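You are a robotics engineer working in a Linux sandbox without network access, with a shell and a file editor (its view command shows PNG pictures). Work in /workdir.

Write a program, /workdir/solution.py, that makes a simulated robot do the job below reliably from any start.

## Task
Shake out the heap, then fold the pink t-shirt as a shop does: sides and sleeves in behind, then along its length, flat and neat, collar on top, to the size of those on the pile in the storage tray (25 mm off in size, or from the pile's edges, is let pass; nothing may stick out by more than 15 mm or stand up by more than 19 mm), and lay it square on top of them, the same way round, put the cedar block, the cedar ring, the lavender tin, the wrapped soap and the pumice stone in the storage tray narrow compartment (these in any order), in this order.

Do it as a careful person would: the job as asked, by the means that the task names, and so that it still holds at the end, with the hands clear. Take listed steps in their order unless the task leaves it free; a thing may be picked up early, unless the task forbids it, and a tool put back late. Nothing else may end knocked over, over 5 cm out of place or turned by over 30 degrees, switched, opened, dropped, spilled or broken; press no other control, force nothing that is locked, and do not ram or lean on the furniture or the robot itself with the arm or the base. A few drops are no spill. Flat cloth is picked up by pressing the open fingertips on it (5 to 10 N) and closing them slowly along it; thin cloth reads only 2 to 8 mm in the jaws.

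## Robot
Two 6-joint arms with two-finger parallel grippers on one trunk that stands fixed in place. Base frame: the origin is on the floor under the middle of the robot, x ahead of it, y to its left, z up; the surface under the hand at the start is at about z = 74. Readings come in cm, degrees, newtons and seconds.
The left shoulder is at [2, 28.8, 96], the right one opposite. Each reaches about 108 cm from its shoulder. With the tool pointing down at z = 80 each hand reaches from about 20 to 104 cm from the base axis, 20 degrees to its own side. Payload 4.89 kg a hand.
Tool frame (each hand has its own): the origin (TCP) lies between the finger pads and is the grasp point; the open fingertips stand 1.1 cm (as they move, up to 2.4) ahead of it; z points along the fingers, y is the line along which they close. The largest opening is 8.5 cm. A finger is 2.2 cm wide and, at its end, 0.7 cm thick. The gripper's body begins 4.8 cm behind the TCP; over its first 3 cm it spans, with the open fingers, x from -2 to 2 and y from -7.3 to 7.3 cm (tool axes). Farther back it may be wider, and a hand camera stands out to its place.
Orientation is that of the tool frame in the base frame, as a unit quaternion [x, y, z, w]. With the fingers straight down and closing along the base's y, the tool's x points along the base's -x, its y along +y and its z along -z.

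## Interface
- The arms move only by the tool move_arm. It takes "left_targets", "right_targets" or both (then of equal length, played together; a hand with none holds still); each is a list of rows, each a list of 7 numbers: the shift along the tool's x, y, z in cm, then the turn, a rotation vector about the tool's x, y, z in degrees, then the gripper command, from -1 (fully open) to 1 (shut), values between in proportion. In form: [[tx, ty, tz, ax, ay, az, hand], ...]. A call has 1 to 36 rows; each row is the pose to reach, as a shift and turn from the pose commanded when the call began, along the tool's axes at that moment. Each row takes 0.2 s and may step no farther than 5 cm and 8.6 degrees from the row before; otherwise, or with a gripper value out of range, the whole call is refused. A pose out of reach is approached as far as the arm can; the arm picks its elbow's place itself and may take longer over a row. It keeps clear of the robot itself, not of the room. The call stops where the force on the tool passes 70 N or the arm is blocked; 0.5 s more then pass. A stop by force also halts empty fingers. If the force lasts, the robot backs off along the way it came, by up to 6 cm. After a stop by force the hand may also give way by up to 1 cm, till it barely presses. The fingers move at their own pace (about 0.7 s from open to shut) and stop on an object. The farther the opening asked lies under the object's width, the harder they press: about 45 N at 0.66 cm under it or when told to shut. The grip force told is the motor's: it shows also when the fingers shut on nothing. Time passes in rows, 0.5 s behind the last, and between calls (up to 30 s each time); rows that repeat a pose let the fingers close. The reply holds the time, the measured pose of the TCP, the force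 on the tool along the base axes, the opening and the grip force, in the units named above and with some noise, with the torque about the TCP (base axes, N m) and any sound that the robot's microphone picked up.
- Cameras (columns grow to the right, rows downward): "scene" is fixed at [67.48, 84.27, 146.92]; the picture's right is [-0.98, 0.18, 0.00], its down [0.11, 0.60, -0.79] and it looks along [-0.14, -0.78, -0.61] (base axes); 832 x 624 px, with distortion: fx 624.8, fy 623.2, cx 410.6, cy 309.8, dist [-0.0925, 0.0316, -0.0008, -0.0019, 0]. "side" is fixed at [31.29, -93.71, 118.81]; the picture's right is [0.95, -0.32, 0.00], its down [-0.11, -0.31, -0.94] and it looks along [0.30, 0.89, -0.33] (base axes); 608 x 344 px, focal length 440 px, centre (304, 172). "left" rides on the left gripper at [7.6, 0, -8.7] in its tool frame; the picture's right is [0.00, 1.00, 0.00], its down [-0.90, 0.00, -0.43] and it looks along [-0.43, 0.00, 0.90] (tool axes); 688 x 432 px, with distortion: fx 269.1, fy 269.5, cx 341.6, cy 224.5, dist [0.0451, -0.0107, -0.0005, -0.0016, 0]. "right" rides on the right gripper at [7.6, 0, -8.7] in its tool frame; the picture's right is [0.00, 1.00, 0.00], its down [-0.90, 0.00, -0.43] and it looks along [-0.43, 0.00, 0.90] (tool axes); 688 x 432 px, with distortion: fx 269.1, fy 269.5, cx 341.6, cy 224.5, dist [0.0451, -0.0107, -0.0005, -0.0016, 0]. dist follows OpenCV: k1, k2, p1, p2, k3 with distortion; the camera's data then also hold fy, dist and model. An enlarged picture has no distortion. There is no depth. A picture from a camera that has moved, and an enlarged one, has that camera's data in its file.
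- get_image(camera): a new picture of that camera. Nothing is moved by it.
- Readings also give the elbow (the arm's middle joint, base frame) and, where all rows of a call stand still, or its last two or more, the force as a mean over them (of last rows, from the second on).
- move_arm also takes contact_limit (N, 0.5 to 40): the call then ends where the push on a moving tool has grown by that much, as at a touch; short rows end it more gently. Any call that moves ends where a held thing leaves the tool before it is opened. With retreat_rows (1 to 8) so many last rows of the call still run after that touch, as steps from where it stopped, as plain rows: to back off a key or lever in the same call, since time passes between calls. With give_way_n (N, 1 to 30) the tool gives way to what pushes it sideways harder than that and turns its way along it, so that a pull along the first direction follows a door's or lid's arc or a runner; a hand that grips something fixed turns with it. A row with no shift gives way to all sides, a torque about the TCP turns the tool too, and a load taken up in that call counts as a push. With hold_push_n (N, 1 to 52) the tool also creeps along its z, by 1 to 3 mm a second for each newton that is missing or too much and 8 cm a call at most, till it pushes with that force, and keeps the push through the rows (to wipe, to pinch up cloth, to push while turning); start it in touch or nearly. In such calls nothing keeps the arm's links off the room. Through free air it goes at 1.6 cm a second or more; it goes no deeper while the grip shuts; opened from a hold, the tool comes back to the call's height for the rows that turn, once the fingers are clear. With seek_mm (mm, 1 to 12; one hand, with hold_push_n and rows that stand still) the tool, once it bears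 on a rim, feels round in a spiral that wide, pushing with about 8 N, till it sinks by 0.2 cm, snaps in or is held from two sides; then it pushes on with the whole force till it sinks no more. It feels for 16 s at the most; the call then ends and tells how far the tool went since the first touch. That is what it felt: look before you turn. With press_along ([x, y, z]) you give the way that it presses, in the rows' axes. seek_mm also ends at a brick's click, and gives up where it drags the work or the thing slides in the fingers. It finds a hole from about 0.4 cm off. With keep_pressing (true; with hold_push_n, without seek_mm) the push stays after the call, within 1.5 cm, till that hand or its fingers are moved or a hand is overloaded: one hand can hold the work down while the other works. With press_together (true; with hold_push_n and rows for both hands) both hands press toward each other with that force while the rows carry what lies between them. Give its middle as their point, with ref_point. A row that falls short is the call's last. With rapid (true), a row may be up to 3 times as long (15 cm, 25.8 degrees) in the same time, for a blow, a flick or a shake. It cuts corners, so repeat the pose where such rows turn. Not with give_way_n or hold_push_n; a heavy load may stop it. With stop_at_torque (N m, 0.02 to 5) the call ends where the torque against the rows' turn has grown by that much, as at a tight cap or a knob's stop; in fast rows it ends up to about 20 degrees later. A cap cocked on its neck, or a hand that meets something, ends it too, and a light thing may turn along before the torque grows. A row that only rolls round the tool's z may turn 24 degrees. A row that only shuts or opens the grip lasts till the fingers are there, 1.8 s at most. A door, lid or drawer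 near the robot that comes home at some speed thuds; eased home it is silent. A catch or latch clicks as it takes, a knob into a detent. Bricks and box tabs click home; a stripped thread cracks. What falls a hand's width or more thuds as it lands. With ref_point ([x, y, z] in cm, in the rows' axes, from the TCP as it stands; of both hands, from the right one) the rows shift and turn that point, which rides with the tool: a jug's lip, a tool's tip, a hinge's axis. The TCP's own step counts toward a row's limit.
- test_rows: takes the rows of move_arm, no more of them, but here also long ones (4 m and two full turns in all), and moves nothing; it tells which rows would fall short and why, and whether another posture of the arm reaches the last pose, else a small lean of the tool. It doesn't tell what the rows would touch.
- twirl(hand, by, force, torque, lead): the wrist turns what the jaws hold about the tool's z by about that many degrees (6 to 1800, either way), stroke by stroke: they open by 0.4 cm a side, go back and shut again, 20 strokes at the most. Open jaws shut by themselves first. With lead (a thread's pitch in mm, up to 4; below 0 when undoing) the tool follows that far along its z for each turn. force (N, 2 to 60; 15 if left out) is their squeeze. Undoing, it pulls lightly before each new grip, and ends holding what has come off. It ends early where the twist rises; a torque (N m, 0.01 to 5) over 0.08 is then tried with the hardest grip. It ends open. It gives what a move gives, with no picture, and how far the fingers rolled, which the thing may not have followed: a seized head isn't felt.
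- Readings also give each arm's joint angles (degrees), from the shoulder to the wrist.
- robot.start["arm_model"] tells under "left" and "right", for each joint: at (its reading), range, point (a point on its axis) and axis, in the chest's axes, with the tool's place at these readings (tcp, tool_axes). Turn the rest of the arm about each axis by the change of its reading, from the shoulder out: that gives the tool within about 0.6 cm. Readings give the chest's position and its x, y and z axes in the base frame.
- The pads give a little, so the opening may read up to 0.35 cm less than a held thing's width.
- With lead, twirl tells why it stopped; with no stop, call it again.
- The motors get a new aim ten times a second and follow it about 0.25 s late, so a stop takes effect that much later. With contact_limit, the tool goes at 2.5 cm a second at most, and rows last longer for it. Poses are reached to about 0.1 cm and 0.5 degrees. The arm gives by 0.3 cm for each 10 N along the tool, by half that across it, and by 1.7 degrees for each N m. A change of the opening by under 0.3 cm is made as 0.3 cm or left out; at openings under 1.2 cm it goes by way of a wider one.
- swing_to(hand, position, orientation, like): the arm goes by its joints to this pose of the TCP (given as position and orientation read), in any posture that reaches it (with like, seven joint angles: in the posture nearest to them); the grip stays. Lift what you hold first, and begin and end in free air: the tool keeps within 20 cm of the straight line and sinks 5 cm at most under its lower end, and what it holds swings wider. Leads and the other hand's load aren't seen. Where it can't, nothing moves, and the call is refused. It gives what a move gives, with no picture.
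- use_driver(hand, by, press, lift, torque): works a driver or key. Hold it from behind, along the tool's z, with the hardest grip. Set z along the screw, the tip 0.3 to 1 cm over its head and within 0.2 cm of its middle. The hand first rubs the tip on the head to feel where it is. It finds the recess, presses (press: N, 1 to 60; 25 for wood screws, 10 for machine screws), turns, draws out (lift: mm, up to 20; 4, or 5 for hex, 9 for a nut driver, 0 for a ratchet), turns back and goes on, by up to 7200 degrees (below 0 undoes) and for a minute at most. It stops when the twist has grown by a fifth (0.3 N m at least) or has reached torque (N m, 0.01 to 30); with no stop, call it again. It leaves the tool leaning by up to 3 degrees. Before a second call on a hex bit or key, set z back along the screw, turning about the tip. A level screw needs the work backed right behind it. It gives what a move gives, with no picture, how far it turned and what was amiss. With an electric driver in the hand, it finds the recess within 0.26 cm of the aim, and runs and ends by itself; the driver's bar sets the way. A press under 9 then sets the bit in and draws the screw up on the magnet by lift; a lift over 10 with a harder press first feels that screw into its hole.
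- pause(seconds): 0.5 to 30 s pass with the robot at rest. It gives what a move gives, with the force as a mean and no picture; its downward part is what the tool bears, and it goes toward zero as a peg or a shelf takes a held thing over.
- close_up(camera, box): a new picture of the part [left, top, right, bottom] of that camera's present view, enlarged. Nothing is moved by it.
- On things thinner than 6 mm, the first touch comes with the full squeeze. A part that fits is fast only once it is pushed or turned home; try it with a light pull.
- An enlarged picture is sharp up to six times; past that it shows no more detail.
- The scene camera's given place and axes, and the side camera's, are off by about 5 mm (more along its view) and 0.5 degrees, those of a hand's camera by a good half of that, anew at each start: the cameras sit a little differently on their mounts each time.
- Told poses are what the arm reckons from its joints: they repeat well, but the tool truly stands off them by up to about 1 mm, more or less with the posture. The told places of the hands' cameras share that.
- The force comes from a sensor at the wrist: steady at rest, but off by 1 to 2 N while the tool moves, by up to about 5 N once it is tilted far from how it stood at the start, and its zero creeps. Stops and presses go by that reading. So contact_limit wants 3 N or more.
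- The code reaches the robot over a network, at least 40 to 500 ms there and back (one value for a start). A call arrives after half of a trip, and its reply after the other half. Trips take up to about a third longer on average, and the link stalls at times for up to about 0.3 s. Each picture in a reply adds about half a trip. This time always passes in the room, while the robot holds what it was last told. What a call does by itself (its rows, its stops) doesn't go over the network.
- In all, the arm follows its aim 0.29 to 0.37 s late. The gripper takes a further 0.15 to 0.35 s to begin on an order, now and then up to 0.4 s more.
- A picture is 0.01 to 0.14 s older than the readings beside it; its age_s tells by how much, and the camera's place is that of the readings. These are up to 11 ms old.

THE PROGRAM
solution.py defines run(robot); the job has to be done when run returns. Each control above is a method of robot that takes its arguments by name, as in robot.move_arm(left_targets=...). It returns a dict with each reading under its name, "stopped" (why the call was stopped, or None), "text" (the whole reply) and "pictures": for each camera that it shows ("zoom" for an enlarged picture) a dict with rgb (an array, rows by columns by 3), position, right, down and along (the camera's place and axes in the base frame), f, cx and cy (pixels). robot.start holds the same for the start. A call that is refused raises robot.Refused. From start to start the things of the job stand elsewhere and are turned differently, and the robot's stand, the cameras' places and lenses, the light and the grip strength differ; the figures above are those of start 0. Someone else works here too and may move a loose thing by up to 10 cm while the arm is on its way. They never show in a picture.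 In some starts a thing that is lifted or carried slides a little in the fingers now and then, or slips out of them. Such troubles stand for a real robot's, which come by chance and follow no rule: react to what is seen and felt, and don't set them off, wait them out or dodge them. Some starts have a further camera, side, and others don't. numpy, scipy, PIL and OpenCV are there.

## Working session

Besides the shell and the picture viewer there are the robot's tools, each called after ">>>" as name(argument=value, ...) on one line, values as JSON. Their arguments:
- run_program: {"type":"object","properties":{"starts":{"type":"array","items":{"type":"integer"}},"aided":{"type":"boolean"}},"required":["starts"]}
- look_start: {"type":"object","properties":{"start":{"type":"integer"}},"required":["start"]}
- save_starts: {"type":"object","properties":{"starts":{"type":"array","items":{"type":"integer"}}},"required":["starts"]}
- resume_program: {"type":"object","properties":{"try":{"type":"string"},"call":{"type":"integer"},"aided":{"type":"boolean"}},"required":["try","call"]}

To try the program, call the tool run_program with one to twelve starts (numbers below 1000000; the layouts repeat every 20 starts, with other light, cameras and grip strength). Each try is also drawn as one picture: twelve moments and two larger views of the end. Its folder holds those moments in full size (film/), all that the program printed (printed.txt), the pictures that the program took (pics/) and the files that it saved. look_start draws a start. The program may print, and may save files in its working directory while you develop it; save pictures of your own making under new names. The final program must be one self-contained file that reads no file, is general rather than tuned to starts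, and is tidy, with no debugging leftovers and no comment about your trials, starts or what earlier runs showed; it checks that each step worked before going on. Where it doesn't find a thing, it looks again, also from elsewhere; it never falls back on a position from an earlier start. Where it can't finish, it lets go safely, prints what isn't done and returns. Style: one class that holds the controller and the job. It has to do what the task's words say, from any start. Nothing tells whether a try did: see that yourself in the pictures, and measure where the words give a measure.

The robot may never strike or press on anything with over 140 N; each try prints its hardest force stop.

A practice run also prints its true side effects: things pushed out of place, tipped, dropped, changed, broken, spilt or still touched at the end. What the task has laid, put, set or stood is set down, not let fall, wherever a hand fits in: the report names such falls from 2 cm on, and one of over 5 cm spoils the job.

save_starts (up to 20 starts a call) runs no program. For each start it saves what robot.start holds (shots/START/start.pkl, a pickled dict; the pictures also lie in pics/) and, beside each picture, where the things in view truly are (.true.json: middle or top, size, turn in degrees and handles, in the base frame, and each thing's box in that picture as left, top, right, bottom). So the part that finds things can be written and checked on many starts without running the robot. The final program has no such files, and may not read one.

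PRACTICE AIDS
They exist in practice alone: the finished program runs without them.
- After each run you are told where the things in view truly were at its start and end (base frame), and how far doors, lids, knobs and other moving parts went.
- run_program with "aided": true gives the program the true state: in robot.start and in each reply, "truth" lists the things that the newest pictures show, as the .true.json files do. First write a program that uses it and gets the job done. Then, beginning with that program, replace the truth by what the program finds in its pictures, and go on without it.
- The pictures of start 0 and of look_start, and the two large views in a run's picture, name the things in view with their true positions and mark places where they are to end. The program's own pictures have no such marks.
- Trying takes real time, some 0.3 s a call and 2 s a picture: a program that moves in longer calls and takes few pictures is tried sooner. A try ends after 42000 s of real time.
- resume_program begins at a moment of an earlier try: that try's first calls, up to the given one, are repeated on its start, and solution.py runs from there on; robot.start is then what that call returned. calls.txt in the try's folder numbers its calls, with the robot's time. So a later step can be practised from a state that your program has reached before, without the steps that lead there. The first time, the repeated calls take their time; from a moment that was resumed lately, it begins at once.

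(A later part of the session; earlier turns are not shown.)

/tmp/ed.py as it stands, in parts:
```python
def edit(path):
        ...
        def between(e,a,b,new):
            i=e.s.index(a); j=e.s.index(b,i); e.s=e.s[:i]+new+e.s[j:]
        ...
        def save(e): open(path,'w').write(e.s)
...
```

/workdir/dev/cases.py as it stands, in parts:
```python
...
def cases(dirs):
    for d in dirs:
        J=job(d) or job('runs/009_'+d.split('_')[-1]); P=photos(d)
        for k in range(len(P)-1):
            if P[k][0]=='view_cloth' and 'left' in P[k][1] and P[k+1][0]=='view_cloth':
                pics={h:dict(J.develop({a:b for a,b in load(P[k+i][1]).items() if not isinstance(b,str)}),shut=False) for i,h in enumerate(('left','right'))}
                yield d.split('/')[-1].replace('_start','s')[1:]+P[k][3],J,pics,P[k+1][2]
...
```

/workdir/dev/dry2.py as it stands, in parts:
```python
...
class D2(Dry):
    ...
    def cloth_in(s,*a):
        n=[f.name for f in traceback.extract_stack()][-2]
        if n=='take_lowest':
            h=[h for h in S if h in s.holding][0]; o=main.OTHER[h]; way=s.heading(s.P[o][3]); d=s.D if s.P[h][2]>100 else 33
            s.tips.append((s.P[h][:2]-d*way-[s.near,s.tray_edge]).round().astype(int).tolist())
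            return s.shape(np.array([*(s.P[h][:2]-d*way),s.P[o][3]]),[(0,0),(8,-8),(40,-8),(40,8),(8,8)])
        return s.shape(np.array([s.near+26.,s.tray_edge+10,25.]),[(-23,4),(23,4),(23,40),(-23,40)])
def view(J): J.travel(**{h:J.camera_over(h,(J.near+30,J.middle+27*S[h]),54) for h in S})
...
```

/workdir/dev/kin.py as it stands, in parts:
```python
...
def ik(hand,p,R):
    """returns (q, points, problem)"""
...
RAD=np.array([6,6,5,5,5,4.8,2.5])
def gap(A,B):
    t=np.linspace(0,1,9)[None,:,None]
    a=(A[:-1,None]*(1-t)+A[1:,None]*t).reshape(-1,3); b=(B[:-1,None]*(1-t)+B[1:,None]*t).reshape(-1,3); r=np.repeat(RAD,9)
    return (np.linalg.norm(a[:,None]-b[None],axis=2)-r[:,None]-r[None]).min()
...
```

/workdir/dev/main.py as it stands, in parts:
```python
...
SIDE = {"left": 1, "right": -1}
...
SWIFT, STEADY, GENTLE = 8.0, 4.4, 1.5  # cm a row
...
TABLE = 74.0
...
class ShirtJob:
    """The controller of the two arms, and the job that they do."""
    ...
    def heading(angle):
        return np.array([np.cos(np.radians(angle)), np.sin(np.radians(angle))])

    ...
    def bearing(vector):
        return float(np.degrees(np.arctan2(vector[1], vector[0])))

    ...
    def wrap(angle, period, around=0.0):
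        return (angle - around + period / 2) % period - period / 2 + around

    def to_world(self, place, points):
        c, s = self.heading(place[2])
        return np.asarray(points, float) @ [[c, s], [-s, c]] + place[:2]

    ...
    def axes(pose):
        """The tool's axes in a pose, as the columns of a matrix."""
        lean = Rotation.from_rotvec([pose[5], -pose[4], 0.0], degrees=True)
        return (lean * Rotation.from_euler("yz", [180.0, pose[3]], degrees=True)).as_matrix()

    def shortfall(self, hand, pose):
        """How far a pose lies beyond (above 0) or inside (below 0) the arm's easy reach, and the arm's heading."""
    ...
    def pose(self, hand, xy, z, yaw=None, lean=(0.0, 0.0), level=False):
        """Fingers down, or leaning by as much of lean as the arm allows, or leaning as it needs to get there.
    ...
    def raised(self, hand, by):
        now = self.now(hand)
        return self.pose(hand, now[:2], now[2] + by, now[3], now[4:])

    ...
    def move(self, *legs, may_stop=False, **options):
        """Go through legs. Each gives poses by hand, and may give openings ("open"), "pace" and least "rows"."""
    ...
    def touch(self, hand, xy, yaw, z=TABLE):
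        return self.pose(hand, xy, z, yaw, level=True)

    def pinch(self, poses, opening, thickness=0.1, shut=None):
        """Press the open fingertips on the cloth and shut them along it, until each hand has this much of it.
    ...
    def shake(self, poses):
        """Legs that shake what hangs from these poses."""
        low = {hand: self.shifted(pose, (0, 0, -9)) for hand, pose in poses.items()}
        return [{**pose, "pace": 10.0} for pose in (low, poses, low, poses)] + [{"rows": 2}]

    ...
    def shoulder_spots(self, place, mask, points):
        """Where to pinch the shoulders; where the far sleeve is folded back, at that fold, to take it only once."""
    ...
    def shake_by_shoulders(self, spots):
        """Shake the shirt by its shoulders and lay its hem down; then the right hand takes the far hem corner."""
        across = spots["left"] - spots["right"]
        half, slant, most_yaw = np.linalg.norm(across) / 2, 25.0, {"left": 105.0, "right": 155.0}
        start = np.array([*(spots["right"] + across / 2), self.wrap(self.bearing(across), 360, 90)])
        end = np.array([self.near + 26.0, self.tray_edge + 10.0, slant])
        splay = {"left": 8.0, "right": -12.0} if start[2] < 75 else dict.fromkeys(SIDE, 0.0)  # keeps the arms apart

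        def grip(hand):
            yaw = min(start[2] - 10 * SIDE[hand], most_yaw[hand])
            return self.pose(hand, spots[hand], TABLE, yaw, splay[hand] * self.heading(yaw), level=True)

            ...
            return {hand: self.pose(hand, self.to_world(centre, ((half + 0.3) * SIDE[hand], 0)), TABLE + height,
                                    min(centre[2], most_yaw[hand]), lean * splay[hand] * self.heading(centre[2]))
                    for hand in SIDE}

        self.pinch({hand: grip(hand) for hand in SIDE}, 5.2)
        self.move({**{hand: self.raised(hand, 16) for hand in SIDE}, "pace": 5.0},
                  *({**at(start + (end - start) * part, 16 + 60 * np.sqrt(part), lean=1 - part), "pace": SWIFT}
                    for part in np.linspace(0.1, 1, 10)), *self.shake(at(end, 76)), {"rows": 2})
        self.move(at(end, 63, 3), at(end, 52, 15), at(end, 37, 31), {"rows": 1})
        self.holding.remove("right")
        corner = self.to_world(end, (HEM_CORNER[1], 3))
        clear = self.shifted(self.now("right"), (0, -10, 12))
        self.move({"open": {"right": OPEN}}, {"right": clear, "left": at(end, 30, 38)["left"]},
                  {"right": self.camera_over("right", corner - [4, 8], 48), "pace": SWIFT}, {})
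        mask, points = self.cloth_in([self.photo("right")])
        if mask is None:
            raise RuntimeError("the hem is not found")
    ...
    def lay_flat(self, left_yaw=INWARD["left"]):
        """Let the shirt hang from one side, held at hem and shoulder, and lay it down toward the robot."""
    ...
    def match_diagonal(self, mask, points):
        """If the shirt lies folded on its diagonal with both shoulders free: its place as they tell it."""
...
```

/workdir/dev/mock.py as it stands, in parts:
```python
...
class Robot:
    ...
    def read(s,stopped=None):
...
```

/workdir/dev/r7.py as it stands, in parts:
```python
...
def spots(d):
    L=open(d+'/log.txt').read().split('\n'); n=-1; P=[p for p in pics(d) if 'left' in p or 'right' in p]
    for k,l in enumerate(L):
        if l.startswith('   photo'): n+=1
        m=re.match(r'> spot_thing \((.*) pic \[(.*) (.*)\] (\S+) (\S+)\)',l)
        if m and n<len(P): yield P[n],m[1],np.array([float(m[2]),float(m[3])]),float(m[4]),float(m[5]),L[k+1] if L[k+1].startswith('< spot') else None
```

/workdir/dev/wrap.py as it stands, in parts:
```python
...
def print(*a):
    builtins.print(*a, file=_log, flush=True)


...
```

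```bash
cd /workdir; cat > dev/dry3.py <<'EOF'
import sys; sys.path.insert(0,'/workdir/dev')
exec(open('/workdir/dev/dry2.py').read().split('\nfor i in map')[0])
from cases import cases
import glob
for name,K,pics,T in cases(sorted(glob.glob('runs/00[789]_*')+glob.glob('runs/014_*')+glob.glob('runs/015_*'))):
    if K is None: continue
    mask,points=K.cloth_in(pics.values())
    if mask is None or not 1400<mask.sum()/16<2300: continue
    d=K.match_diagonal(mask,points)
    if d is None: continue
    sp=K.shoulder_spots(d,mask,points); i=int(name.split('s')[1].split('#')[0])%20
    J=D2(i); J.tips=[]; view(J); J.shake_by_shoulders(sp); J.lay_flat(0.)
    print(name,i,d.round(),{h:v.round() for h,v in sp.items()},[(n[:6],round(g,1),bad) for n,(g,w),bad,_ in J.out if g<5 or bad])
EOF
timeout 570 python3 dev/dry3.py 2>&1 | cut -c1-260
```

```text
09s2#44 2 [  92.   38. -123.] {'left': array([45., -5.]), 'right': array([ 72., -21.])} []
14s21#65 1 [ 78.  -5. 119.] {'left': array([68., 57.]), 'right': array([34., 41.])} [('pinch', np.float64(-0.5), ''), ('pinch', np.float64(2.2), ''), ('pinch', np.float64(2.2), ''), ('shake_', np.float64(-0.3), ''), ('shake_', np.float64(2.7), ''), ('shake_', 
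14s21#118 1 [ 80.  -4. 132.] {'left': array([52., 53.]), 'right': array([27., 31.])} [('pinch', np.float64(0.6), ''), ('pinch', np.float64(0.6), ''), ('pinch', np.float64(0.6), ''), ('shake_', np.float64(0.9), '')]
14s22#97 2 [  93.   43. -126.] {'left': array([44.,  2.]), 'right': array([ 70., -17.])} []
14s29#129 9 [  95.   51. -125.] {'left': array([46.,  9.]), 'right': array([73., -9.])} []
14s35#145 15 [ 99.   4. 141.] {'left': array([61., 56.]), 'right': array([40., 30.])} []
14s36#65 16 [ 98.   4. 140.] {'left': array([61., 57.]), 'right': array([40., 32.])} [('pinch', np.float64(5.0), ''), ('pinch', np.float64(5.0), ''), ('pinch', np.float64(5.0), ''), ('shake_', np.float64(5.0), '')]
14s36#103 16 [ 85.   1. 132.] {'left': array([56., 58.]), 'right': array([32., 35.])} [('pinch', np.float64(2.2), ''), ('pinch', np.float64(2.4), ''), ('pinch', np.float64(2.4), ''), ('shake_', np.float64(2.1), '')]
15s42#75 2 [ 94. -13. 134.] {'left': array([62., 44.]), 'right': array([39., 20.])} []
15s49#75 9 [ 93.  -6. 126.] {'left': array([70., 53.]), 'right': array([43., 34.])} [('pinch', np.float64(4.6), ''), ('pinch', np.float64(4.6), ''), ('pinch', np.float64(4.6), '')]
15s55#75 15 [ 95.   1. 126.] {'left': array([81., 62.]), 'right': array([46., 42.])} [('pinch', np.float64(1.6), ''), ('pinch', np.float64(4.9), ''), ('pinch', np.float64(4.9), ''), ('shake_', np.float64(0.2), ''), ('shake_', np.float64(2.0), ''), ('shake_', n
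15s56#75 16 [ 97.   4. 140.] {'left': array([60., 56.]), 'right': array([39., 31.])} []
15s59#75 19 [ 89. -18. 123.] {'left': array([75., 43.]), 'right': array([41., 25.])} []
```

```bash
cd /workdir; cat dev/kin.py; grep -h -A7 "> shake_by_shoulders" runs/014_start21/log.txt runs/014_start36/log.txt runs/015_start55/log.txt | cut -c1-250; grep -l -i "block" runs/01[45]*/log.txt; grep -h -i "block" runs/0*/log.txt | cut -c1-250
```

```text
import numpy as np
from scipy.spatial.transform import Rotation as Rot
def ik(hand,p,R):
    """returns (q, points, problem)"""
    p=np.array(p,float); R=np.array(R,float)
    if hand=='right':
        M=np.diag([1,-1,1.]); p=M@p; R=M@R@M
    b=np.array([6,42,96.]); w=p-R[:,2]*24.2-b; D=np.hypot(w[0],w[1]); bad=[]
    if D<13.5: return None,None,'axis'
    phi=np.arctan2(w[1],w[0])+np.arcsin(13.4/D)
    f=np.array([np.cos(phi),np.sin(phi),0]); l=np.array([-f[1],f[0],0]); z=R[:,2]
    a=np.cross(z,l); s=np.linalg.norm(a); a=a/max(s,1e-9)
    q6=np.degrees(np.arccos(np.clip(-z@l,-1,1)))
    w1=w-10*a; r,h=w1@f,w1[2]; d=np.hypot(r,h)
    c=(d*d-42.5**2-39.2**2)/(2*42.5*39.2)
    if c>np.cos(np.radians(2)): bad.append(f'reach+{d-81.68:.1f}')
    q4=np.arccos(np.clip(c,-1,1)); q2=np.arctan2(r,h)-np.arctan2(39.2*np.sin(q4),42.5+39.2*np.cos(q4))
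    q5=np.degrees(q2+q4-np.arctan2(a@f,a[2]))+90
    if q5>300: q5-=360
    q7=np.degrees(np.arctan2(-R[:,0]@np.cross(-z,a),-R[:,0]@a))
    q=np.array([-np.degrees(phi),np.degrees(q2),np.degrees(q4),q5,q6,q7])
    for i,(lo,hi) in enumerate([(-170,170),(-95,112),(0,164),(-66,273),(12,168),(-175,175)]):
        if not lo<=q[i]<=hi: bad.append(f'q{i}={q[i]:.0f}')
    e=b+42.5*(np.sin(q2)*f+np.cos(q2)*np.array([0,0,1.])); W1=b+r*f+np.array([0,0,h])
    pts=np.array([b-13.8*l,e-13.8*l,e,W1,W1-13.4*l,b+w,p-R[:,2]*8,p])
    if hand=='right': pts=pts*[1,-1,1]
    return q,pts,' '.join(bad)
RAD=np.array([6,6,5,5,5,4.8,2.5])
def gap(A,B):
    t=np.linspace(0,1,9)[None,:,None]
    a=(A[:-1,None]*(1-t)+A[1:,None]*t).reshape(-1,3); b=(B[:-1,None]*(1-t)+B[1:,None]*t).reshape(-1,3); r=np.repeat(RAD,9)
    return (np.linalg.norm(a[:,None]-b[None],axis=2)-r[:,None]-r[None]).min()
if __name__=='__main__':
    R=Rot.from_quat([0,1,0,0]).as_matrix()
    print(ik('left',[54.5,13.38,108.55],R)[0],ik('right',[57.82,-43.97,102.72],R)[0])
> shake_by_shoulders ([94.7 2.1 125.6] <(350, 381)> <(350, 381, 2)>) 
> pinch ({left:[72.8 61.0 74.0 25.6 7.2 3.5] right:[45.8 42.0 74.0 45.6 4.2 4.3]} 5.2) 
   5014s c141.2 #78 n13   | l [72.8 60.9 74.2 25.8 7.2 3.3] e0.1 F[-0.6 -0.1 1.6] w5.25 g0 | r [45.8 41.9 74.1 45.4 4.3 4.3] e0.1 F[-0.1 0.5 0.6] w5.15 g0 
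        T ([44.5 20.4 76.0] [81.4 -7.1 75.0] [36.5 23.3 74.5] [76.0 61.2 74.6] [57.0 55.2 74.2]) {'centre': [64.9, 32.2, 74.7], 'top_z': 77.0, 'lies_open': 0.55}
   5173s c144.9 #79 n13 {hold_push_n:9}  | l [72.9 61.0 74.5 25.7 7.2 3.4] e0.2 F[-0.2 -2.4 8.1] w1.31 g3 | r [45.9 42.1 74.3 45.6 4.5 4.3] e0.4 F[1.1 -1.7 8.7] w1.28 g1 
        T ([44.3 21.8 76.1] [79.4 -7.7 75.0] [36.4 24.3 74.4] [75.5 62.0 75.3] [56.4 56.2 74.9]) {'centre': [64.5, 33.0, 74.7], 'top_z': 77.0, 'lies_open': 0.54}
   5315s c146.8 #80 n1   | l [72.8 61.1 74.4 25.7 7.0 3.7] e0.2 F[-2.3 0.4 7.6] w0.38 g43 | r [45.9 42.2 74.3 45.8 4.5 4.4] e0.1 F[0.2 -0.4 7.9] w0.26 g43 
        T ([44.1 22.1 76.1] [78.8 -7.6 75.0] [36.3 24.6 74.4] [75.4 62.1 75.5] [56.4 56.1 74.9]) {'centre': [64.3, 33.2, 74.7], 'top_z': 77.0, 'lies_open': 0.54}
runs/014_start39/log.txt
runs/015_start42/log.txt
runs/015_start56/log.txt
> stow (cedar block -14.8) 
> spot_thing (cedar block pic [78.0 -39.0] 24 1.4) 
> spot_thing (cedar block pic [74.2 -26.3] 8 0.8) 
> carry_thing (cedar block [74.1 -26.3 93.6] 74.8 -14.8) 
> spot_thing (cedar block pic [34.0 -22.8] 8 1.2) 
> stow (cedar block -14.8) 
> spot_thing (cedar block pic [74.6 -32.5] 24 1.4) 
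> spot_thing (cedar block pic [77.4 -23.1] 8 0.8) 
> carry_thing (cedar block [77.6 -22.9 86.8] 74.8 -14.8) 
> spot_thing (cedar block pic [31.5 -14.7] 8 1.2) 
> stow (cedar block -14.8) 
> spot_thing (cedar block pic [77.8 -25.9] 24 1.4) 
> spot_thing (cedar block pic [73.9 -16.0] 8 0.8) 
> carry_thing (cedar block [73.8 -15.8 93.2] 74.8 -14.8) 
> spot_thing (cedar block pic [31.9 -14.6] 8 1.2) 
> stow (cedar block -14.8) 
> spot_thing (cedar block pic [77.5 -43.0] 24 1.4) 
> spot_thing (cedar block pic [74.1 -36.1] 8 0.8) 
> carry_thing (cedar block [74.3 -36.2 93.9] 74.8 -14.8) 
> spot_thing (cedar block pic [31.8 -31.1] 8 1.2) 
> stow (cedar block -14.8) 
> spot_thing (cedar block pic [83.7 -42.9] 24 1.4) 
> spot_thing (cedar block pic [80.4 -33.0] 8 0.8) 
> carry_thing (cedar block [80.3 -32.6 108.4] 74.8 -14.8) 
> spot_thing (cedar block pic [38.2 -30.3] 8 1.2) 
   223s c70.4 #36 n5  stopped in row 3 (left hand): the arm was blocked (arm near the other  | l [31.4 -33.0 80.4 -92.9 0.1 -0.2] e11.6 F[0.2 -0.1 -0.7] w3.0 g0 | r [30.2 -55.9 80.4 -92.7 -2.5 3.8] e11.6 F[0.9 -1.7 1.6] w3.04 g0 
RuntimeError: the arm was stopped (stopped in row 3 (left hand): the arm was blocked (arm near the other arm); the commanded pose is now the measured one)
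   244s c69.4 #35 n17  stopped in row 17 (left hand): the arm was blocked (arm near the other | l [35.8 -42.9 84.3 -90.8 1.7 -2.4] e5.9 F[0.2 -0.3 -0.2] w0.65 g0 | r [35.6 -66.2 84.4 -90.8 0.3 -0.0] e6.1 F[0.1 0.5 0.7] w0.52 g0 
> stow (cedar block -14.8 False) 
> spot_thing (cedar block pic [76.6 -42.9] 23) 
> spot_thing (cedar block pic [73.7 -36.3] 9) 
> carry_thing (cedar block [73.7 -35.9 94.5] 74.8 -14.8 False) 
> spot_thing (cedar block pic [30.8 -31.1] 11) 
> stow (cedar block -14.8 False) 
> spot_thing (cedar block pic [83.6 -43.3] 23) 
> spot_thing (cedar block pic [80.1 -32.9] 9) 
> carry_thing (cedar block [80.1 -32.8 109.5] 74.8 -14.8 False) 
putting the cedar block away: the arm was stopped (stopped in row 10 (right hand): the force on the tool changed by as much as was asked; the commanded pose now lies on the row's line, as far along as the tool got)
> stow (cedar block -14.8 False) 
> spot_thing (cedar block pic [83.6 -43.3] 23) 
> spot_thing (cedar block pic [82.7 -34.8] 9) 
> carry_thing (cedar block [82.7 -34.6 112.5] 74.8 -14.8 False) 
> spot_thing (cedar block pic [38.0 -30.9] 11) 
> stow (cedar block -14.8 False) 
> spot_thing (cedar block pic [78.4 -26.3] 23) 
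> spot_thing (cedar block pic [74.5 -16.7] 9) 
> carry_thing (cedar block [74.2 -16.3 94.5] 74.8 -14.8 False) 
> spot_thing (cedar block pic [32.4 -15.3] 11) 
```

```bash
cd /workdir; cat > dev/gaps.py <<'EOF'
"""model gap at logged poses"""
import sys,re,glob; sys.path.insert(0,'/workdir/dev')
import numpy as np, main
from kin import ik,gap
for d in sys.argv[1:]:
    P={}; fn=''
    for l in open(d+'/log.txt'):
        if l.startswith('> '): fn=l.split()[1]
        ms=re.findall(r'\| ([lr]) \[(.*?)\] e([\d.]+)',l)
        for h,v,e in ms: P[{'l':'left','r':'right'}[h]]=np.array(v.split(),float)
        if ms and len(P)==2 and all(len(p)==6 for p in P.values()):
            S={h:ik(h,p[:3]-2.5*main.ShirtJob.axes(p)[:,2],main.ShirtJob.axes(p))[1] for h,p in P.items()}
            if any(v is None for v in S.values()): continue
            g=gap(S['left'],S['right'])
            if g<6 or 'blocked' in l: print(d[5:],fn,'%.1f'%g,re.sub(r' F\[.*?\] w\S+ g\S+','',l.strip())[:200])
EOF
python3 dev/gaps.py runs/00[89]_* runs/01*_* | head -50; grep -A6 "> pinch " runs/014_start21/log.txt | grep -v "  T " | cut -c1-220 | sed -n 1,80p | grep -i -B1 -A3 "5.2)" | head -40
```

```text
008_start0 release 1.9 219s c68.7 #35 n17   | l [31.4 -33.1 80.3 -92.9 0.2 -0.3] e0.2 | r [30.3 -55.9 80.4 -92.8 -2.4 3.7] e0.1
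008_start0 release 2.0 223s c70.4 #36 n5  stopped in row 3 (left hand): the arm was blocked (arm near the other  | l [31.4 -33.0 80.4 -92.9 0.1 -0.2] e11.6 | r [30.2 -55.9 80.4 -92.7 -2.5 3.8] e11.6
008_start1 release 3.9 189s c68.8 #35 n17   | l [28.7 -24.5 80.4 -95.3 0.2 -0.2] e0.1 | r [26.5 -47.4 80.4 -95.4 -12.3 17.0] e0.1
008_start1 release 4.2 194s c71.4 #36 n6   | l [28.7 -24.5 92.0 -95.3 0.2 -0.2] e0.0 | r [27.5 -48.8 92.0 -95.4 -12.2 16.9] e0.1
008_start1 release 3.9 216s c83.9 #39 n17   | l [28.7 -24.6 80.4 84.6 0.0 0.2] e0.1 | r [26.5 -47.4 80.4 84.8 -12.3 17.3] e0.1
008_start1 release 4.2 220s c86.3 #40 n6   | l [28.7 -24.5 91.9 84.6 0.0 0.2] e0.1 | r [27.6 -48.8 92.0 84.8 -12.3 17.0] e0.1
008_start2 release 3.5 186s c69.5 #35 n17   | l [36.8 -40.5 80.3 -88.2 0.3 0.2] e0.2 | r [37.2 -63.2 80.5 -88.3 -0.1 0.4] e0.3
008_start2 release 5.5 190s c72.1 #36 n6   | l [36.8 -40.4 92.0 -88.2 0.3 0.2] e0.1 | r [37.2 -63.2 92.0 -88.9 -0.2 0.3] e0.1
008_start2 release 3.3 212s c84.7 #39 n17   | l [36.5 -40.5 80.6 91.3 0.0 -0.3] e0.2 | r [37.4 -63.4 80.3 91.6 0.4 0.2] e0.2
008_start2 release 5.7 216s c87.3 #40 n6   | l [36.5 -40.5 91.9 91.3 -0.1 -0.2] e0.2 | r [37.4 -63.4 92.0 91.6 0.3 0.3] e0.1
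008_start7 release 2.0 244s c69.4 #35 n17  stopped in row 17 (left hand): the arm was blocked (arm near the other | l [35.8 -42.9 84.3 -90.8 1.7 -2.4] e5.9 | r [35.6 -66.2 84.4 -90.8 0.3 -0.0] e6.1
008_start7 release 3.7 248s c71.8 #36 n5   | l [35.8 -42.6 92.1 -90.9 1.7 -2.5] e0.2 | r [35.8 -66.1 92.1 -90.8 0.3 -0.0] e0.2
008_start7 release -0.6 273s c84.5 #39 n17   | l [33.0 -42.9 81.7 89.2 0.3 -0.0] e2.1 | r [31.3 -65.7 80.8 89.2 0.0 0.3] e0.5
008_start7 release 2.1 277s c86.8 #40 n6   | l [33.0 -42.8 92.0 89.2 0.3 -0.0] e0.1 | r [31.3 -65.7 92.0 89.2 0.0 0.3] e0.1
012_start7 pinch 6.0 1760s c229.8 #52 n4 {hold_push_n:9}  | r [51.9 11.2 74.3 -0.9 -0.1 0.0] e0.2
013_start7 pinch 4.4 1112s c179.2 #35 n13   | l [57.3 39.9 74.3 -0.5 -12.1 -4.5] e0.3 | r [34.2 40.3 74.5 -0.3 0.1 -4.0] e0.3
013_start7 pinch 4.7 1402s c187.5 #36 n14 {hold_push_n:9}  | l [57.0 38.1 74.3 -0.3 -11.9 -9.8] e0.5 | r [34.5 38.3 74.2 -0.3 -0.1 -10.0] e0.6
015_start42 pinch 4.9 9667s c315.4 #153 n11   | l [59.2 27.9 76.0 0.0 -11.9 -23.8] e0.0 | r [36.1 27.7 76.0 0.4 0.3 -23.7] e0.1
015_start42 end_of 5.6 9793s c327.2 #162 n12   | l [59.8 32.1 92.0 0.9 -12.1 0.2] e0.1 | r [36.2 31.6 91.9 1.0 0.3 0.0] e0.2
015_start42 pinch 5.9 10042s c335.2 #165 n1   | l [59.8 30.2 74.7 0.8 -11.8 -11.6] e0.1 | r [36.5 29.8 74.7 1.0 0.7 -11.6] e0.1
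015_start42 pinch 5.6 10131s c337.3 #166 n7   | l [59.6 33.7 73.4 1.3 -11.9 -4.4] e0.4
015_start42 pinch 5.8 10285s c340.9 #168 n13 {hold_push_n:9}  | l [59.8 30.3 74.5 0.8 -11.9 -11.3] e0.5
015_start42 pinch 5.9 10376s c342.8 #170 n1   | l [59.8 30.1 74.6 0.7 -11.7 -11.6] e0.2
015_start42 pinch 5.5 10478s c345.1 #172 n7   | l [59.7 33.8 73.4 1.2 -12.1 -4.6] e0.3
015_start42 pinch 5.9 10670s c348.7 #174 n13 {hold_push_n:9}  | l [59.7 30.2 74.5 0.9 -11.6 -11.4] e0.6
015_start42 pinch 5.9 10755s c350.4 #176 n1   | l [59.7 30.1 74.6 0.8 -11.6 -11.5] e0.2
015_start49 pinch 5.1 5359s c150.1 #78 n13   | l [69.8 53.5 74.1 25.7 7.1 3.0] e0.2 | r [43.2 34.2 73.9 45.9 -7.3 -7.8] e0.3
015_start49 pinch 5.2 5567s c153.7 #79 n13 {hold_push_n:9}  | l [70.1 53.7 74.2 25.8 7.3 3.4] e0.4 | r [43.3 34.4 74.2 45.7 -7.0 -7.6] e0.4
015_start49 pinch 5.4 5904s c159.6 #80 n1   | l [70.1 53.7 74.2 25.8 7.1 3.4] e0.0 | r [43.2 34.3 74.1 45.7 -7.2 -7.4] e0.1
015_start56 pinch 5.2 5810s c167.9 #78 n14   | l [60.3 56.3 74.1 40.8 6.2 5.1] e0.1 | r [39.0 31.0 74.1 60.9 -5.9 -10.5] e0.1
015_start56 pinch 5.1 6001s c173.8 #79 n13 {hold_push_n:9}  | l [60.4 56.3 74.3 40.4 6.5 5.3] e0.4 | r [39.1 31.0 74.3 60.3 -5.6 -10.5] e0.3
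015_start56 pinch 5.2 6183s c179.8 #80 n1   | l [60.4 56.3 74.3 40.2 6.2 5.0] e0.1 | r [39.1 31.0 74.3 60.5 -5.6 -10.6] e0.0
015_start56 pinch 2.3 10064s c332.7 #142 n12   | l [53.2 25.4 76.0 0.4 -11.6 -21.5] e0.1 | r [30.3 25.3 76.0 0.6 0.1 -21.7] e0.1
015_start56 release 6.0 10149s c336.4 #144 n7   | l [54.4 27.3 92.0 0.2 -11.9 -0.0] e0.1 | r [30.3 27.1 92.0 0.6 0.2 -0.3] e0.1
015_start56 end_of 6.0 10175s c346.5 #151 n10   | l [53.8 29.1 92.0 1.3 -11.9 -0.0] e0.1 | r [30.6 28.4 91.9 1.7 0.2 0.0] e0.2
015_start56 pinch 4.4 10200s c348.9 #152 n7   | l [53.7 30.8 73.7 1.3 -11.9 -4.6] e0.0 | r [30.7 30.2 73.8 1.3 0.2 -4.8] e0.1
015_start56 pinch 4.1 10303s c352.5 #153 n13 {hold_push_n:9}  | l [53.6 27.3 74.4 1.6 -11.5 -11.3] e0.6 | r [30.7 26.8 74.4 1.4 0.4 -11.4] e0.6
015_start56 pinch 4.1 10418s c355.5 #154 n1   | l [53.7 27.2 74.5 1.3 -11.4 -11.6] e0.1 | r [30.7 26.7 74.6 1.3 0.2 -11.5] e0.2
015_start56 pinch 4.5 10504s c357.9 #155 n7   | l [53.6 30.8 73.6 1.5 -12.1 -4.4] e0.2 | r [30.6 30.3 73.3 1.3 0.1 -4.6] e0.4
015_start56 pinch 4.2 10636s c361.6 #156 n13 {hold_push_n:9}  | l [53.6 27.3 74.4 1.2 -11.8 -10.9] e0.6 | r [30.7 26.7 74.4 1.3 0.2 -11.2] e0.6
015_start56 pinch 4.0 10843s c367.5 #157 n1   | l [53.7 27.2 74.5 1.0 -11.7 -11.5] e0.1 | r [30.7 26.7 74.5 1.3 0.4 -11.5] e0.2
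015_start56 pinch 4.5 10901s c370.0 #158 n7   | l [53.6 30.8 73.6 1.6 -12.1 -4.5] e0.1 | r [30.6 30.2 73.4 1.3 0.0 -4.4] e0.3
015_start56 pinch 4.2 10991s c373.5 #159 n13 {hold_push_n:9}  | l [53.6 27.2 74.4 1.3 -11.5 -11.3] e0.6 | r [30.7 26.7 74.4 1.3 0.2 -11.4] e0.6
015_start56 pinch 3.9 11069s c375.7 #160 n1   | l [53.6 27.2 74.4 1.3 -11.5 -11.7] e0.1 | r [30.7 26.7 74.5 1.3 0.6 -11.7] e0.1
015_start59 pinch 5.0 4829s c144.0 #78 n13   | l [68.0 42.9 74.1 23.4 7.0 3.2] e0.2 | r [40.7 24.7 74.1 43.5 -8.5 -8.3] e0.1
015_start59 pinch 5.1 5011s c148.1 #79 n13 {hold_push_n:9}  | l [68.4 42.9 74.4 23.3 7.9 2.7] e0.3 | r [40.8 24.7 74.3 43.3 -8.6 -8.1] e0.3
015_start59 pinch 5.0 5323s c154.0 #80 n1   | l [68.4 42.9 74.4 23.1 7.8 3.1] e0.0 | r [40.8 24.6 74.3 43.3 -8.7 -8.3] e0.0
```

```bash
cd /workdir; cat > dev/k5.py <<'EOF'
import sys; sys.path.insert(0,'/workdir/dev')
import numpy as np, main
from kin import *
J=main.ShirtJob.__new__(main.ShirtJob)
def pair(A,B):
    t=np.linspace(0,1,9)[None,:,None]
    a=(A[:-1,None]*(1-t)+A[1:,None]*t).reshape(-1,3); b=(B[:-1,None]*(1-t)+B[1:,None]*t).reshape(-1,3); r=np.repeat(RAD,9)
    D=(np.linalg.norm(a[:,None]-b[None],axis=2)-r[:,None]-r[None]); i,j=np.unravel_index(D.argmin(),D.shape); return D.min(),i//9,j//9
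for L,R in (((68,57),(34,41)),((52,53),(27,31)),((56,58),(32,35)),((81,62),(46,42)),((70,53),(43,34)),((88,48),(47,37))):
    L,R=np.array(L,float),np.array(R,float); b=J.bearing(L-R); print(L,R,round(b))
    for a in (-20,-10,0,10,20,30):
        row=[]
        for c in (-30,-20,-10,0,10,20,30):
            S={}; bad=''
            for h,xy,yaw,l in (('left',L,b-10,a),('right',R,b+10,c)):
                p=np.array([*xy,74,yaw,*(l*J.heading(yaw))]); A=J.axes(p); q,S[h],x=ik(h,p[:3]-2.5*A[:,2],A); bad+=h[0] if J.shortfall(h,p)[0] else ''
            g=pair(S['left'],S['right']); row.append('%5.1f%-2s(%d%d)'%(g[0],bad,g[1],g[2]))
        print('  ',str(a).rjust(3),*row)
EOF
python3 dev/k5.py
```

```text
[68. 57.] [34. 41.] 25
   -20   6.4r (03)   3.2r (03)   0.6r (03)  -1.1  (03)  -1.9  (03)  -2.6  (04)  -3.3  (04)
   -10   8.5r (03)   4.9r (03)   2.3r (03)   0.0  (03)  -1.2  (03)  -1.9  (04)  -2.8  (04)
     0   4.9r (34)   6.0r (03)   3.1r (03)   0.8  (03)  -0.7  (03)  -1.6  (04)  -2.6  (04)
    10   0.1r (34)   4.2r (34)   3.4r (03)   1.2  (03)  -0.5  (03)  -1.5  (04)  -2.6  (04)
    20  -3.9r (34)   0.7r (34)   3.2r (03)   1.1  (03)  -0.6  (03)  -1.7  (04)  -2.7  (04)
    30  -5.0r (35)  -1.1r (35)   2.4r (03)   0.4  (03)  -1.1  (04)  -2.0  (04)  -3.1  (04)
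[52. 53.] [27. 31.] 41
   -20   3.0  (03)   0.7  (03)  -0.1  (04)  -0.6  (04)  -1.2  (04)  -1.2  (04)  -0.0  (05)
   -10   3.9  (03)   1.2  (03)   0.3  (04)  -0.1  (04)  -1.0  (04)  -1.1  (04)   0.0  (05)
     0   1.0  (34)   1.5  (03)   0.5  (04)   0.1  (04)  -0.9  (04)  -1.1  (04)   0.0  (05)
    10  -3.9  (34)   0.2  (34)   0.5  (04)   0.1  (04)  -0.8  (04)  -1.1  (04)   0.0  (05)
    20  -7.3  (34)  -2.7  (34)   0.2  (04)  -0.2  (04)  -1.0  (04)  -1.1  (04)   0.0  (05)
    30  -7.2  (45)  -4.1  (35)  -0.7  (35)  -1.1  (04)  -1.6  (04)  -1.3  (04)   0.0  (05)
[56. 58.] [32. 35.] 44
   -20   5.6r (03)   2.7r (03)   1.4  (03)   1.0  (04)   0.8  (04)   0.6  (04)   0.7  (04)
   -10   5.8r (34)   3.7r (03)   1.9  (03)   1.4  (04)   1.2  (04)   0.8  (04)   0.9  (04)
     0   0.9r (34)   4.3r (03)   2.3  (03)   1.7  (04)   1.5  (04)   0.9  (04)   1.0  (04)
    10  -3.9r (34)   0.1r (34)   2.3  (03)   1.8  (04)   1.5  (04)   1.0  (04)   1.0  (04)
    20  -7.4r (34)  -2.8r (34)   1.7  (35)   1.5  (04)   1.4  (04)   0.9  (04)   0.9  (04)
    30  -7.2r (45)  -4.2r (35)  -0.7  (35)   1.0  (04)   0.7  (04)   0.6  (04)   0.7  (04)
[81. 62.] [46. 42.] 30
   -20   1.5r (03)  -0.2r (03)  -0.7r (03)  -0.5r (04)  -0.8  (04)  -1.0  (04)  -0.2  (04)
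   -10   6.7r (03)   4.6r (03)   3.1r (03)   2.7r (03)   2.7  (04)   2.4  (04)   2.3  (04)
     0   7.6r (34)   7.4r (03)   5.8r (03)   4.7r (03)   4.5  (04)   4.3  (04)   4.1  (04)
    10   2.9r (34)   6.9r (34)   7.1r (03)   6.1r (03)   5.6  (04)   5.4  (04)   5.1  (04)
    20  -1.1r (34)   3.4r (34)   7.7r (03)   6.5r (03)   6.0  (04)   5.8  (04)   5.3  (04)
    30  -2.7r (34)   1.6r (35)   5.5r (35)   6.2r (03)   5.8  (04)   5.6  (04)   5.1  (04)
[70. 53.] [43. 34.] 35
   -20  10.4r (03)   8.1r (03)   7.1  (03)   6.8  (04)   6.8  (04)   6.5  (04)   6.7  (04)
   -10   5.7r (34)   9.2r (34)   8.6  (03)   8.1  (03)   8.0  (04)   7.7  (04)   7.6  (04)
     0   0.8r (34)   4.4r (34)   8.8  (34)   8.9  (03)   8.7  (04)   8.4  (04)   8.2  (04)
    10  -4.0r (34)   0.0r (34)   4.6  (34)   9.2  (03)   9.0  (04)   8.8  (04)   8.4  (04)
    20  -7.2r (34)  -2.8r (34)   1.6  (35)   5.6  (35)   9.0  (04)   8.7  (04)   8.4  (04)
    30  -7.0r (45)  -4.1r (35)  -0.7  (35)   2.5  (35)   5.5  (35)   7.9  (35)   8.0  (04)
[88. 48.] [47. 37.] 15
   -20  -6.4lr(03)  -7.4lr(04)  -7.8lr(04)  -8.3l (04)  -7.6l (04)  -7.3l (04)  -6.2l (04)
   -10   2.9r (03)   1.2r (03)   0.5r (03)  -0.0  (04)  -0.5  (04)  -0.9  (04)  -0.4  (04)
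     0   6.8r (24)   5.5r (03)   4.1r (03)   3.5  (03)   2.9  (04)   2.3  (04)   2.0  (04)
    10   5.0r (34)   6.8r (24)   6.2r (03)   5.2  (03)   4.7  (04)   4.2  (04)   3.5  (04)
    20   1.0r (34)   5.4r (34)   7.3r (03)   6.0  (03)   5.5  (03)   4.9  (04)   4.2  (04)
    30  -1.1r (34)   3.5r (35)   6.5r (24)   6.0  (03)   5.5  (03)   4.9  (04)   4.1  (04)
```

```bash
cd /workdir; cat >> dev/k5.py <<'EOF'
print('-----')
for L,R in (((68,57),(34,41)),((52,53),(27,31)),((56,58),(32,35)),((81,62),(46,42)),((70,53),(43,34)),((88,48),(47,37)),((61,56),(40,30)),((75,43),(41,25)),((62,44),(39,20))):
    L,R=np.array(L,float),np.array(R,float); b=J.bearing(L-R); print(L,R,round(b))
    for ry in (90,115,135):
        row=[]
        for a,c in ((0,10),(0,20),(0,30),(8,10),(8,20),(8,30)):
            S={}; bad=''
            for h,xy,yaw,l in (('left',L,b-10,a),('right',R,ry,c)):
                p=np.array([*xy,74,yaw,*(l*J.heading(yaw))]); A=J.axes(p); q,S[h],x=ik(h,p[:3]-2.5*A[:,2],A); bad+=(h[0] if J.shortfall(h,p)[0] else '')+('!' if x else '')
            g=pair(S['left'],S['right']); row.append('%5.1f%-2s(%d%d)'%(g[0],bad,g[1],g[2]))
        print('  ',str(ry).rjust(3),*row)
EOF
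python3 dev/k5.py | sed -n '/-----/,$p'
```

```text
-----
[68. 57.] [34. 41.] 25
    90   2.5  (03)   5.0  (04)   7.3  (04)   2.7  (03)   5.2  (04)   7.5  (04)
   115   3.7  (03)   7.2  (03)  11.1  (04)   3.9  (03)   7.4  (03)  11.2  (04)
   135   4.2  (03)   8.1  (03)  12.1  (03)   4.5  (03)   8.3  (03)  12.2  (03)
[52. 53.] [27. 31.] 41
    90   2.1  (04)   4.5  (04)   6.6  (05)   2.1  (04)   4.5  (04)   6.6  (05)
   115   3.6  (04)   7.2  (05)   9.5  (05)   3.6  (04)   7.2  (05)   9.5  (05)
   135   4.2  (04)   8.4  (04)  11.0  (05)   4.3  (04)   8.4  (04)  11.1  (05)
[56. 58.] [32. 35.] 44
    90   4.0  (04)   6.3  (04)   8.7  (04)   4.1  (04)   6.4  (04)   8.7  (04)
   115   5.3  (04)   8.9  (04)  12.6  (04)   5.3  (04)   8.9  (04)  12.6  (04)
   135   5.7  (04)   9.8  (03)  13.7  (03)   5.8  (04)   9.8  (03)  13.7  (03)
[81. 62.] [46. 42.] 30
    90   7.2  (03)   9.8  (04)  12.5  (04)   8.0  (03)  10.8  (04)  13.5  (04)
   115   8.0  (04)  11.8  (04)  15.8  (04)   8.9  (03)  12.5  (03)  16.6  (04)
   135   8.1r (03)  11.9  (03)  16.0  (03)   9.1r (03)  12.9  (03)  17.0  (03)
[70. 53.] [43. 34.] 35
    90  11.3  (03)  14.2  (04)  17.1  (04)  11.6  (03)  14.5  (04)  17.4  (04)
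   115  12.2  (03)  16.1  (03)  19.6  (35)  11.9  (35)  14.1  (35)  16.4  (35)
   135  12.6  (03)  14.6  (34)  16.3  (34)  10.4  (34)  11.8  (34)  13.6  (35)
[88. 48.] [47. 37.] 15
    90   5.8  (04)   8.2  (04)  11.4  (04)   7.6  (04)  10.0  (04)  13.1  (04)
   115   6.5  (04)  10.1  (04)  14.0  (04)   8.2  (03)  11.9  (04)  15.9  (04)
   135   6.6  (04)  10.3  (04)  14.4  (03)   8.3  (04)  12.0  (04)  15.5  (34)
[61. 56.] [40. 30.] 51
    90  12.1  (04)  14.9  (04)  17.7  (04)  12.2  (04)  15.0  (04)  17.8  (04)
   115  13.1  (03)  17.0  (04)  20.8  (03)  13.2  (03)  17.0  (35)  19.4  (35)
   135  13.4  (03)  17.5  (03)  20.5  (35)  13.2  (35)  15.3  (35)  17.5  (35)
[75. 43.] [41. 25.] 28
    90  13.0  (04)  16.0  (04)  19.5  (04)  13.5  (04)  16.4  (04)  19.9  (04)
   115  14.0  (04)  18.1  (04)  22.3  (04)  14.5  (04)  18.5  (35)  20.3  (35)
   135  14.2  (04)  18.3  (04)  19.6  (34)  14.6  (04)  15.7  (34)  16.9  (34)
[62. 44.] [39. 20.] 46
    90  17.1  (04)  20.2  (04)  23.4  (05)  15.8  (35)  18.9  (35)  21.3  (35)
   115  17.9  (34)  20.6  (35)  23.0  (35)  14.9  (35)  17.6  (35)  19.9  (35)
   135  16.5  (34)  18.6  (35)  20.7  (35)  13.7  (34)  15.8  (35)  17.9  (35)
```

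```bash
cd /workdir; cat dev/ed.py; python3 - <<'EOF'
s=open('/workdir/dev/main.py').read()
a=s.index('        half, slant, most_yaw = np.linalg.norm(across)')
b=s.index('        self.move(at(end, 63, 3), at(end, 52, 15)')
new='''        half, slant = np.linalg.norm(across) / 2 + 0.3, 25.0
        start = np.array([*(spots["right"] + across / 2), self.wrap(self.bearing(across), 360, 90)])
        end = np.array([self.near + 26.0, self.tray_edge + 10.0, slant])
        yaw = np.clip(start[2] + 10, 110, 155)
        lean = np.interp(spots["right"] @ (-0.9, 1), (-12, 6), (0, 20))  # keeps the right wrist off the left arm

        def at(centre, height, ahead=0.0):
            centre, z = centre + [*ahead * self.heading(slant + 77), 0], TABLE + height
            return {"left": self.pose("left", self.to_world(centre, (half, 0)), z, min(centre[2], 105)),
                    "right": self.pose("right", self.to_world(centre, (-half, 0)), z, yaw + centre[2] - start[2],
                                       (-4, 14))}

        self.pinch({"left": self.touch("left", spots["left"], min(start[2] - 10, 105)),
                    "right": self.pose("right", spots["right"], TABLE, yaw, lean * self.heading(yaw), level=True)}, 5.2)
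        self.move({**{hand: self.raised(hand, 16) for hand in SIDE}, "pace": 5.0},
                  *({**at(start + (end - start) * part, 16 + 60 * np.sqrt(part)), "pace": SWIFT}
                    for part in np.linspace(0.1, 1, 10)), *self.shake(at(end, 76)), {"rows": 2})
'''
s=s[:a]+new+s[b:]
open('/workdir/dev/main.py','w').write(s)
EOF
awk 'length>120' dev/main.py
(timeout 570 python3 dev/dry3.py 2>&1 | sed 's/np.float64//g' | cut -c1-260) & 
for g in "1 3" "7 15" "19 16" "2 9"; do (timeout 550 python3 dev/dry2.py $g 2>&1 | cut -c1-200 > /tmp/d2_${g// /_}.txt) & done; wait; cat /tmp/d2_*.txt
```

```text
def edit(path):
    class E:
        def __init__(e): e.s=open(path).read()
        def between(e,a,b,new):
            i=e.s.index(a); j=e.s.index(b,i); e.s=e.s[:i]+new+e.s[j:]
        def rep(e,a,b):
            assert e.s.count(a)==1,(e.s.count(a),a); e.s=e.s.replace(a,b)
        def save(e): open(path,'w').write(e.s)
    return E()
09s2#44 2 [  92.   38. -123.] {'left': array([45., -5.]), 'right': array([ 72., -21.])} []
14s21#65 1 [ 78.  -5. 119.] {'left': array([68., 57.]), 'right': array([34., 41.])} [('pinch', (4.7), ''), ('shake_', (2.1), ''), ('shake_', (4.5), ''), ('shake_', (4.5), '')]
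14s21#118 1 [ 80.  -4. 132.] {'left': array([52., 53.]), 'right': array([27., 31.])} [('pinch', (5.0), ''), ('shake_', (4.7), '')]
14s22#97 2 [  93.   43. -126.] {'left': array([44.,  2.]), 'right': array([ 70., -17.])} []
14s29#129 9 [  95.   51. -125.] {'left': array([46.,  9.]), 'right': array([73., -9.])} []
14s35#145 15 [ 99.   4. 141.] {'left': array([61., 56.]), 'right': array([40., 30.])} []
14s36#65 16 [ 98.   4. 140.] {'left': array([61., 57.]), 'right': array([40., 32.])} []
14s36#103 16 [ 85.   1. 132.] {'left': array([56., 58.]), 'right': array([32., 35.])} []
15s42#75 2 [ 94. -13. 134.] {'left': array([62., 44.]), 'right': array([39., 20.])} []
15s49#75 9 [ 93.  -6. 126.] {'left': array([70., 53.]), 'right': array([43., 34.])} []
15s55#75 15 [ 95.   1. 126.] {'left': array([81., 62.]), 'right': array([46., 42.])} [('shake_', (0.8), '')]
15s56#75 16 [ 97.   4. 140.] {'left': array([60., 56.]), 'right': array([39., 31.])} []
15s59#75 19 [ 89. -18. 123.] {'left': array([75., 43.]), 'right': array([41., 25.])} []
19 (23, 45) t 59 xmin 22 [[21, 27], [22, 32], [24, 24], [22, 28], [30, 16], [22, 42]] {'take_lowe': 48, 'shake_by_': 56}
      shake_by_shoulders 10.7 l[73 34 91 18  0  0] r[ 36  13  91 110   0   0] rightreach+0.3
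      shake_by_shoulders 2.9 l[83 34 91  5  0  0] r[ 42  23  91 110   0   0] rightreach+0.0
16 (23, 65) t 59 xmin 22 [[22, 21], [22, 32], [25, 18], [22, 28], [32, 11], [22, 42]] {'take_lowe': 51, 'lay_flat': 51}
      shake_by_shoulders 1.8 l[ 74  42 123  24   0   0] r[ 38  27 123 111  -4  14] 
      pinch 3.7 l[83 53 85  5  0  0] r[ 42  41  85 110  -6  16] 
1 (18, 60) t 59 xmin 18 [[26, 21], [26, 32], [29, 18], [26, 28], [35, 10], [26, 42]] {'take_lowe': 51, 'lay_flat': 46}
      shake_by_shoulders 2.6 l[ 57  40 111  25   0   0] r[ 18  22 111 107  -4  14] 
3 (28, 60) t 59 xmin 27 [[21, 25], [22, 32], [24, 22], [22, 28], [31, 14], [22, 42]] {'take_lowe': 52, 'shake_by_': 51, 'lay_flat': 56}
      shake_by_shoulders 2.9 l[ 80  43 117  23   0   0] r[ 44  27 117 110  -4  14] 
      pinch 1.3 l[88 48 85  5  0  0] r[ 47  37  85 110  -3   7] 
2 (28, 50) t 59 xmin 27 [[21, 29], [22, 32], [23, 26], [22, 28], [30, 18], [22, 42]] {'take_lowe': 51, 'shake_by_': 62, 'lay_flat': 48}
      pinch 2.8 l[88 37 85  5  0  0] r[ 47  26  85 110   0   0] 
      shake_by_shoulders 0.4 l[88 37 91  5  0  0] r[ 47  26  91 110   0   0] 
9 (28, 60) t 59 xmin 27 [[22, 24], [22, 32], [24, 21], [22, 28], [31, 14], [22, 42]] {'take_lowe': 52, 'shake_by_': 51, 'lay_flat': 56}
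      shake_by_shoulders 2.7 l[ 80  43 117  23   0   0] r[ 44  28 117 110  -4  14] 
      pinch 1.3 l[88 48 85  5  0  0] r[ 47  37  85 110  -3   7] 
7 (23, 45) t 59 xmin 22 [[21, 28], [22, 32], [23, 25], [22, 28], [30, 17], [22, 42]] {'take_lowe': 49, 'shake_by_': 57}
      shake_by_shoulders 14.4 l[67 35 87 26  0  0] r[ 36  12  87 110   0   0] rightreach+0.0
      shake_by_shoulders 3.4 l[83 33 91  5  0  0] r[ 42  22  91 110   0   0] rightreach+0.3
15 (28, 65) t 59 xmin 27 [[22, 21], [22, 32], [25, 18], [22, 28], [32, 11], [22, 42]] {'take_lowe': 52, 'shake_by_': 50, 'lay_flat': 60}
      shake_by_shoulders 0.6 l[ 80  47 117  23   0   0] r[ 44  32 117 110  -1  17] 
      pinch 1.4 l[88 53 85  5  0  0] r[ 47  41  85 110  -4  12] 
```

```bash
cd /workdir; python3 - <<'EOF'
import sys; sys.path.insert(0,'dev')
from ed import edit
e=edit('dev/main.py')
e.between('        yaw = np.clip(start[2] + 10, 110, 155)','        self.move({**{hand: self.raised(hand, 16)','''        yaws = {"left": min(start[2] - 10, 105), "right": np.clip(start[2] + 10, 110, 155)}
        leans = {"left": np.interp(spots["left"][0], (55, 80), (0, 16)),  # keep the right wrist off the left arm
                 "right": np.interp(spots["right"][1], (10, 35), (0, 20))}

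        def at(centre, height, ahead=0.0):
            centre, z = centre + [*ahead * self.heading(slant + 77), 0], TABLE + height
            left, right = self.to_world(centre, [(half, 0), (-half, 0)])
            return {"left": self.pose("left", left, z, min(centre[2], 105), (np.interp(left[0], (62, 80), (0, 20)), 0)),
                    "right": self.pose("right", right, z, yaws["right"] + centre[2] - start[2], (-9, 17))}

        self.pinch({hand: self.pose(hand, spots[hand], TABLE, yaw, leans[hand] * self.heading(yaw), level=True)
                    for hand, yaw in yaws.items()}, 5.2)
''')
e.save()
EOF
awk 'length>120' dev/main.py
(timeout 570 python3 dev/dry3.py 2>&1 | sed 's/np.float64//g' | cut -c1-260) & 
for g in "1 3" "7 15" "19 16" "2 9"; do (timeout 550 python3 dev/dry2.py $g 2>&1 | cut -c1-200 > /tmp/d2_${g// /_}.txt) & done; wait; cat /tmp/d2_*.txt
```

```text
09s2#44 2 [  92.   38. -123.] {'left': array([45., -5.]), 'right': array([ 72., -21.])} []
14s21#65 1 [ 78.  -5. 119.] {'left': array([68., 57.]), 'right': array([34., 41.])} [('shake_', (4.9), '')]
14s21#118 1 [ 80.  -4. 132.] {'left': array([52., 53.]), 'right': array([27., 31.])} [('pinch', (4.7), ''), ('shake_', (4.5), '')]
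14s22#97 2 [  93.   43. -126.] {'left': array([44.,  2.]), 'right': array([ 70., -17.])} []
14s29#129 9 [  95.   51. -125.] {'left': array([46.,  9.]), 'right': array([73., -9.])} []
14s35#145 15 [ 99.   4. 141.] {'left': array([61., 56.]), 'right': array([40., 30.])} []
14s36#65 16 [ 98.   4. 140.] {'left': array([61., 57.]), 'right': array([40., 32.])} []
14s36#103 16 [ 85.   1. 132.] {'left': array([56., 58.]), 'right': array([32., 35.])} []
15s42#75 2 [ 94. -13. 134.] {'left': array([62., 44.]), 'right': array([39., 20.])} []
15s49#75 9 [ 93.  -6. 126.] {'left': array([70., 53.]), 'right': array([43., 34.])} []
15s55#75 15 [ 95.   1. 126.] {'left': array([81., 62.]), 'right': array([46., 42.])} []
15s56#75 16 [ 97.   4. 140.] {'left': array([60., 56.]), 'right': array([39., 31.])} []
15s59#75 19 [ 89. -18. 123.] {'left': array([75., 43.]), 'right': array([41., 25.])} []
19 (23, 45) t 59 xmin 22 [[21, 27], [22, 32], [24, 24], [22, 28], [30, 16], [22, 42]] {'take_lowe': 48, 'shake_by_': 56}
      shake_by_shoulders 13.3 l[73 34 91 18 11  4] r[ 36  13  91 110  -1   3] rightreach+0.3
16 (23, 65) t 59 xmin 22 [[22, 21], [22, 32], [25, 18], [22, 28], [32, 11], [22, 42]] {'take_lowe': 51, 'lay_flat': 51}
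1 (18, 60) t 59 xmin 18 [[26, 21], [26, 32], [29, 18], [26, 28], [35, 10], [26, 42]] {'take_lowe': 51, 'lay_flat': 46}
      shake_by_shoulders 3.4 l[ 57  40 111  25   0   0] r[ 18  22 111 107  -9  17] 
3 (28, 60) t 59 xmin 27 [[21, 25], [22, 32], [24, 22], [22, 28], [31, 14], [22, 42]] {'take_lowe': 52, 'shake_by_': 51, 'lay_flat': 56}
2 (28, 50) t 59 xmin 27 [[21, 29], [22, 32], [23, 26], [22, 28], [30, 18], [22, 42]] {'take_lowe': 51, 'shake_by_': 61, 'lay_flat': 48}
9 (28, 60) t 59 xmin 27 [[22, 24], [22, 32], [24, 21], [22, 28], [31, 14], [22, 42]] {'take_lowe': 52, 'shake_by_': 51, 'lay_flat': 56}
7 (23, 45) t 59 xmin 22 [[21, 28], [22, 32], [23, 25], [22, 28], [30, 17], [22, 42]] {'take_lowe': 49, 'shake_by_': 57}
      shake_by_shoulders 15.9 l[67 35 87 26  7  3] r[ 36  12  87 110  -1   2] rightreach+0.1
15 (28, 65) t 59 xmin 27 [[22, 21], [22, 32], [25, 18], [22, 28], [32, 11], [22, 42]] {'take_lowe': 52, 'shake_by_': 50, 'lay_flat': 60}
```

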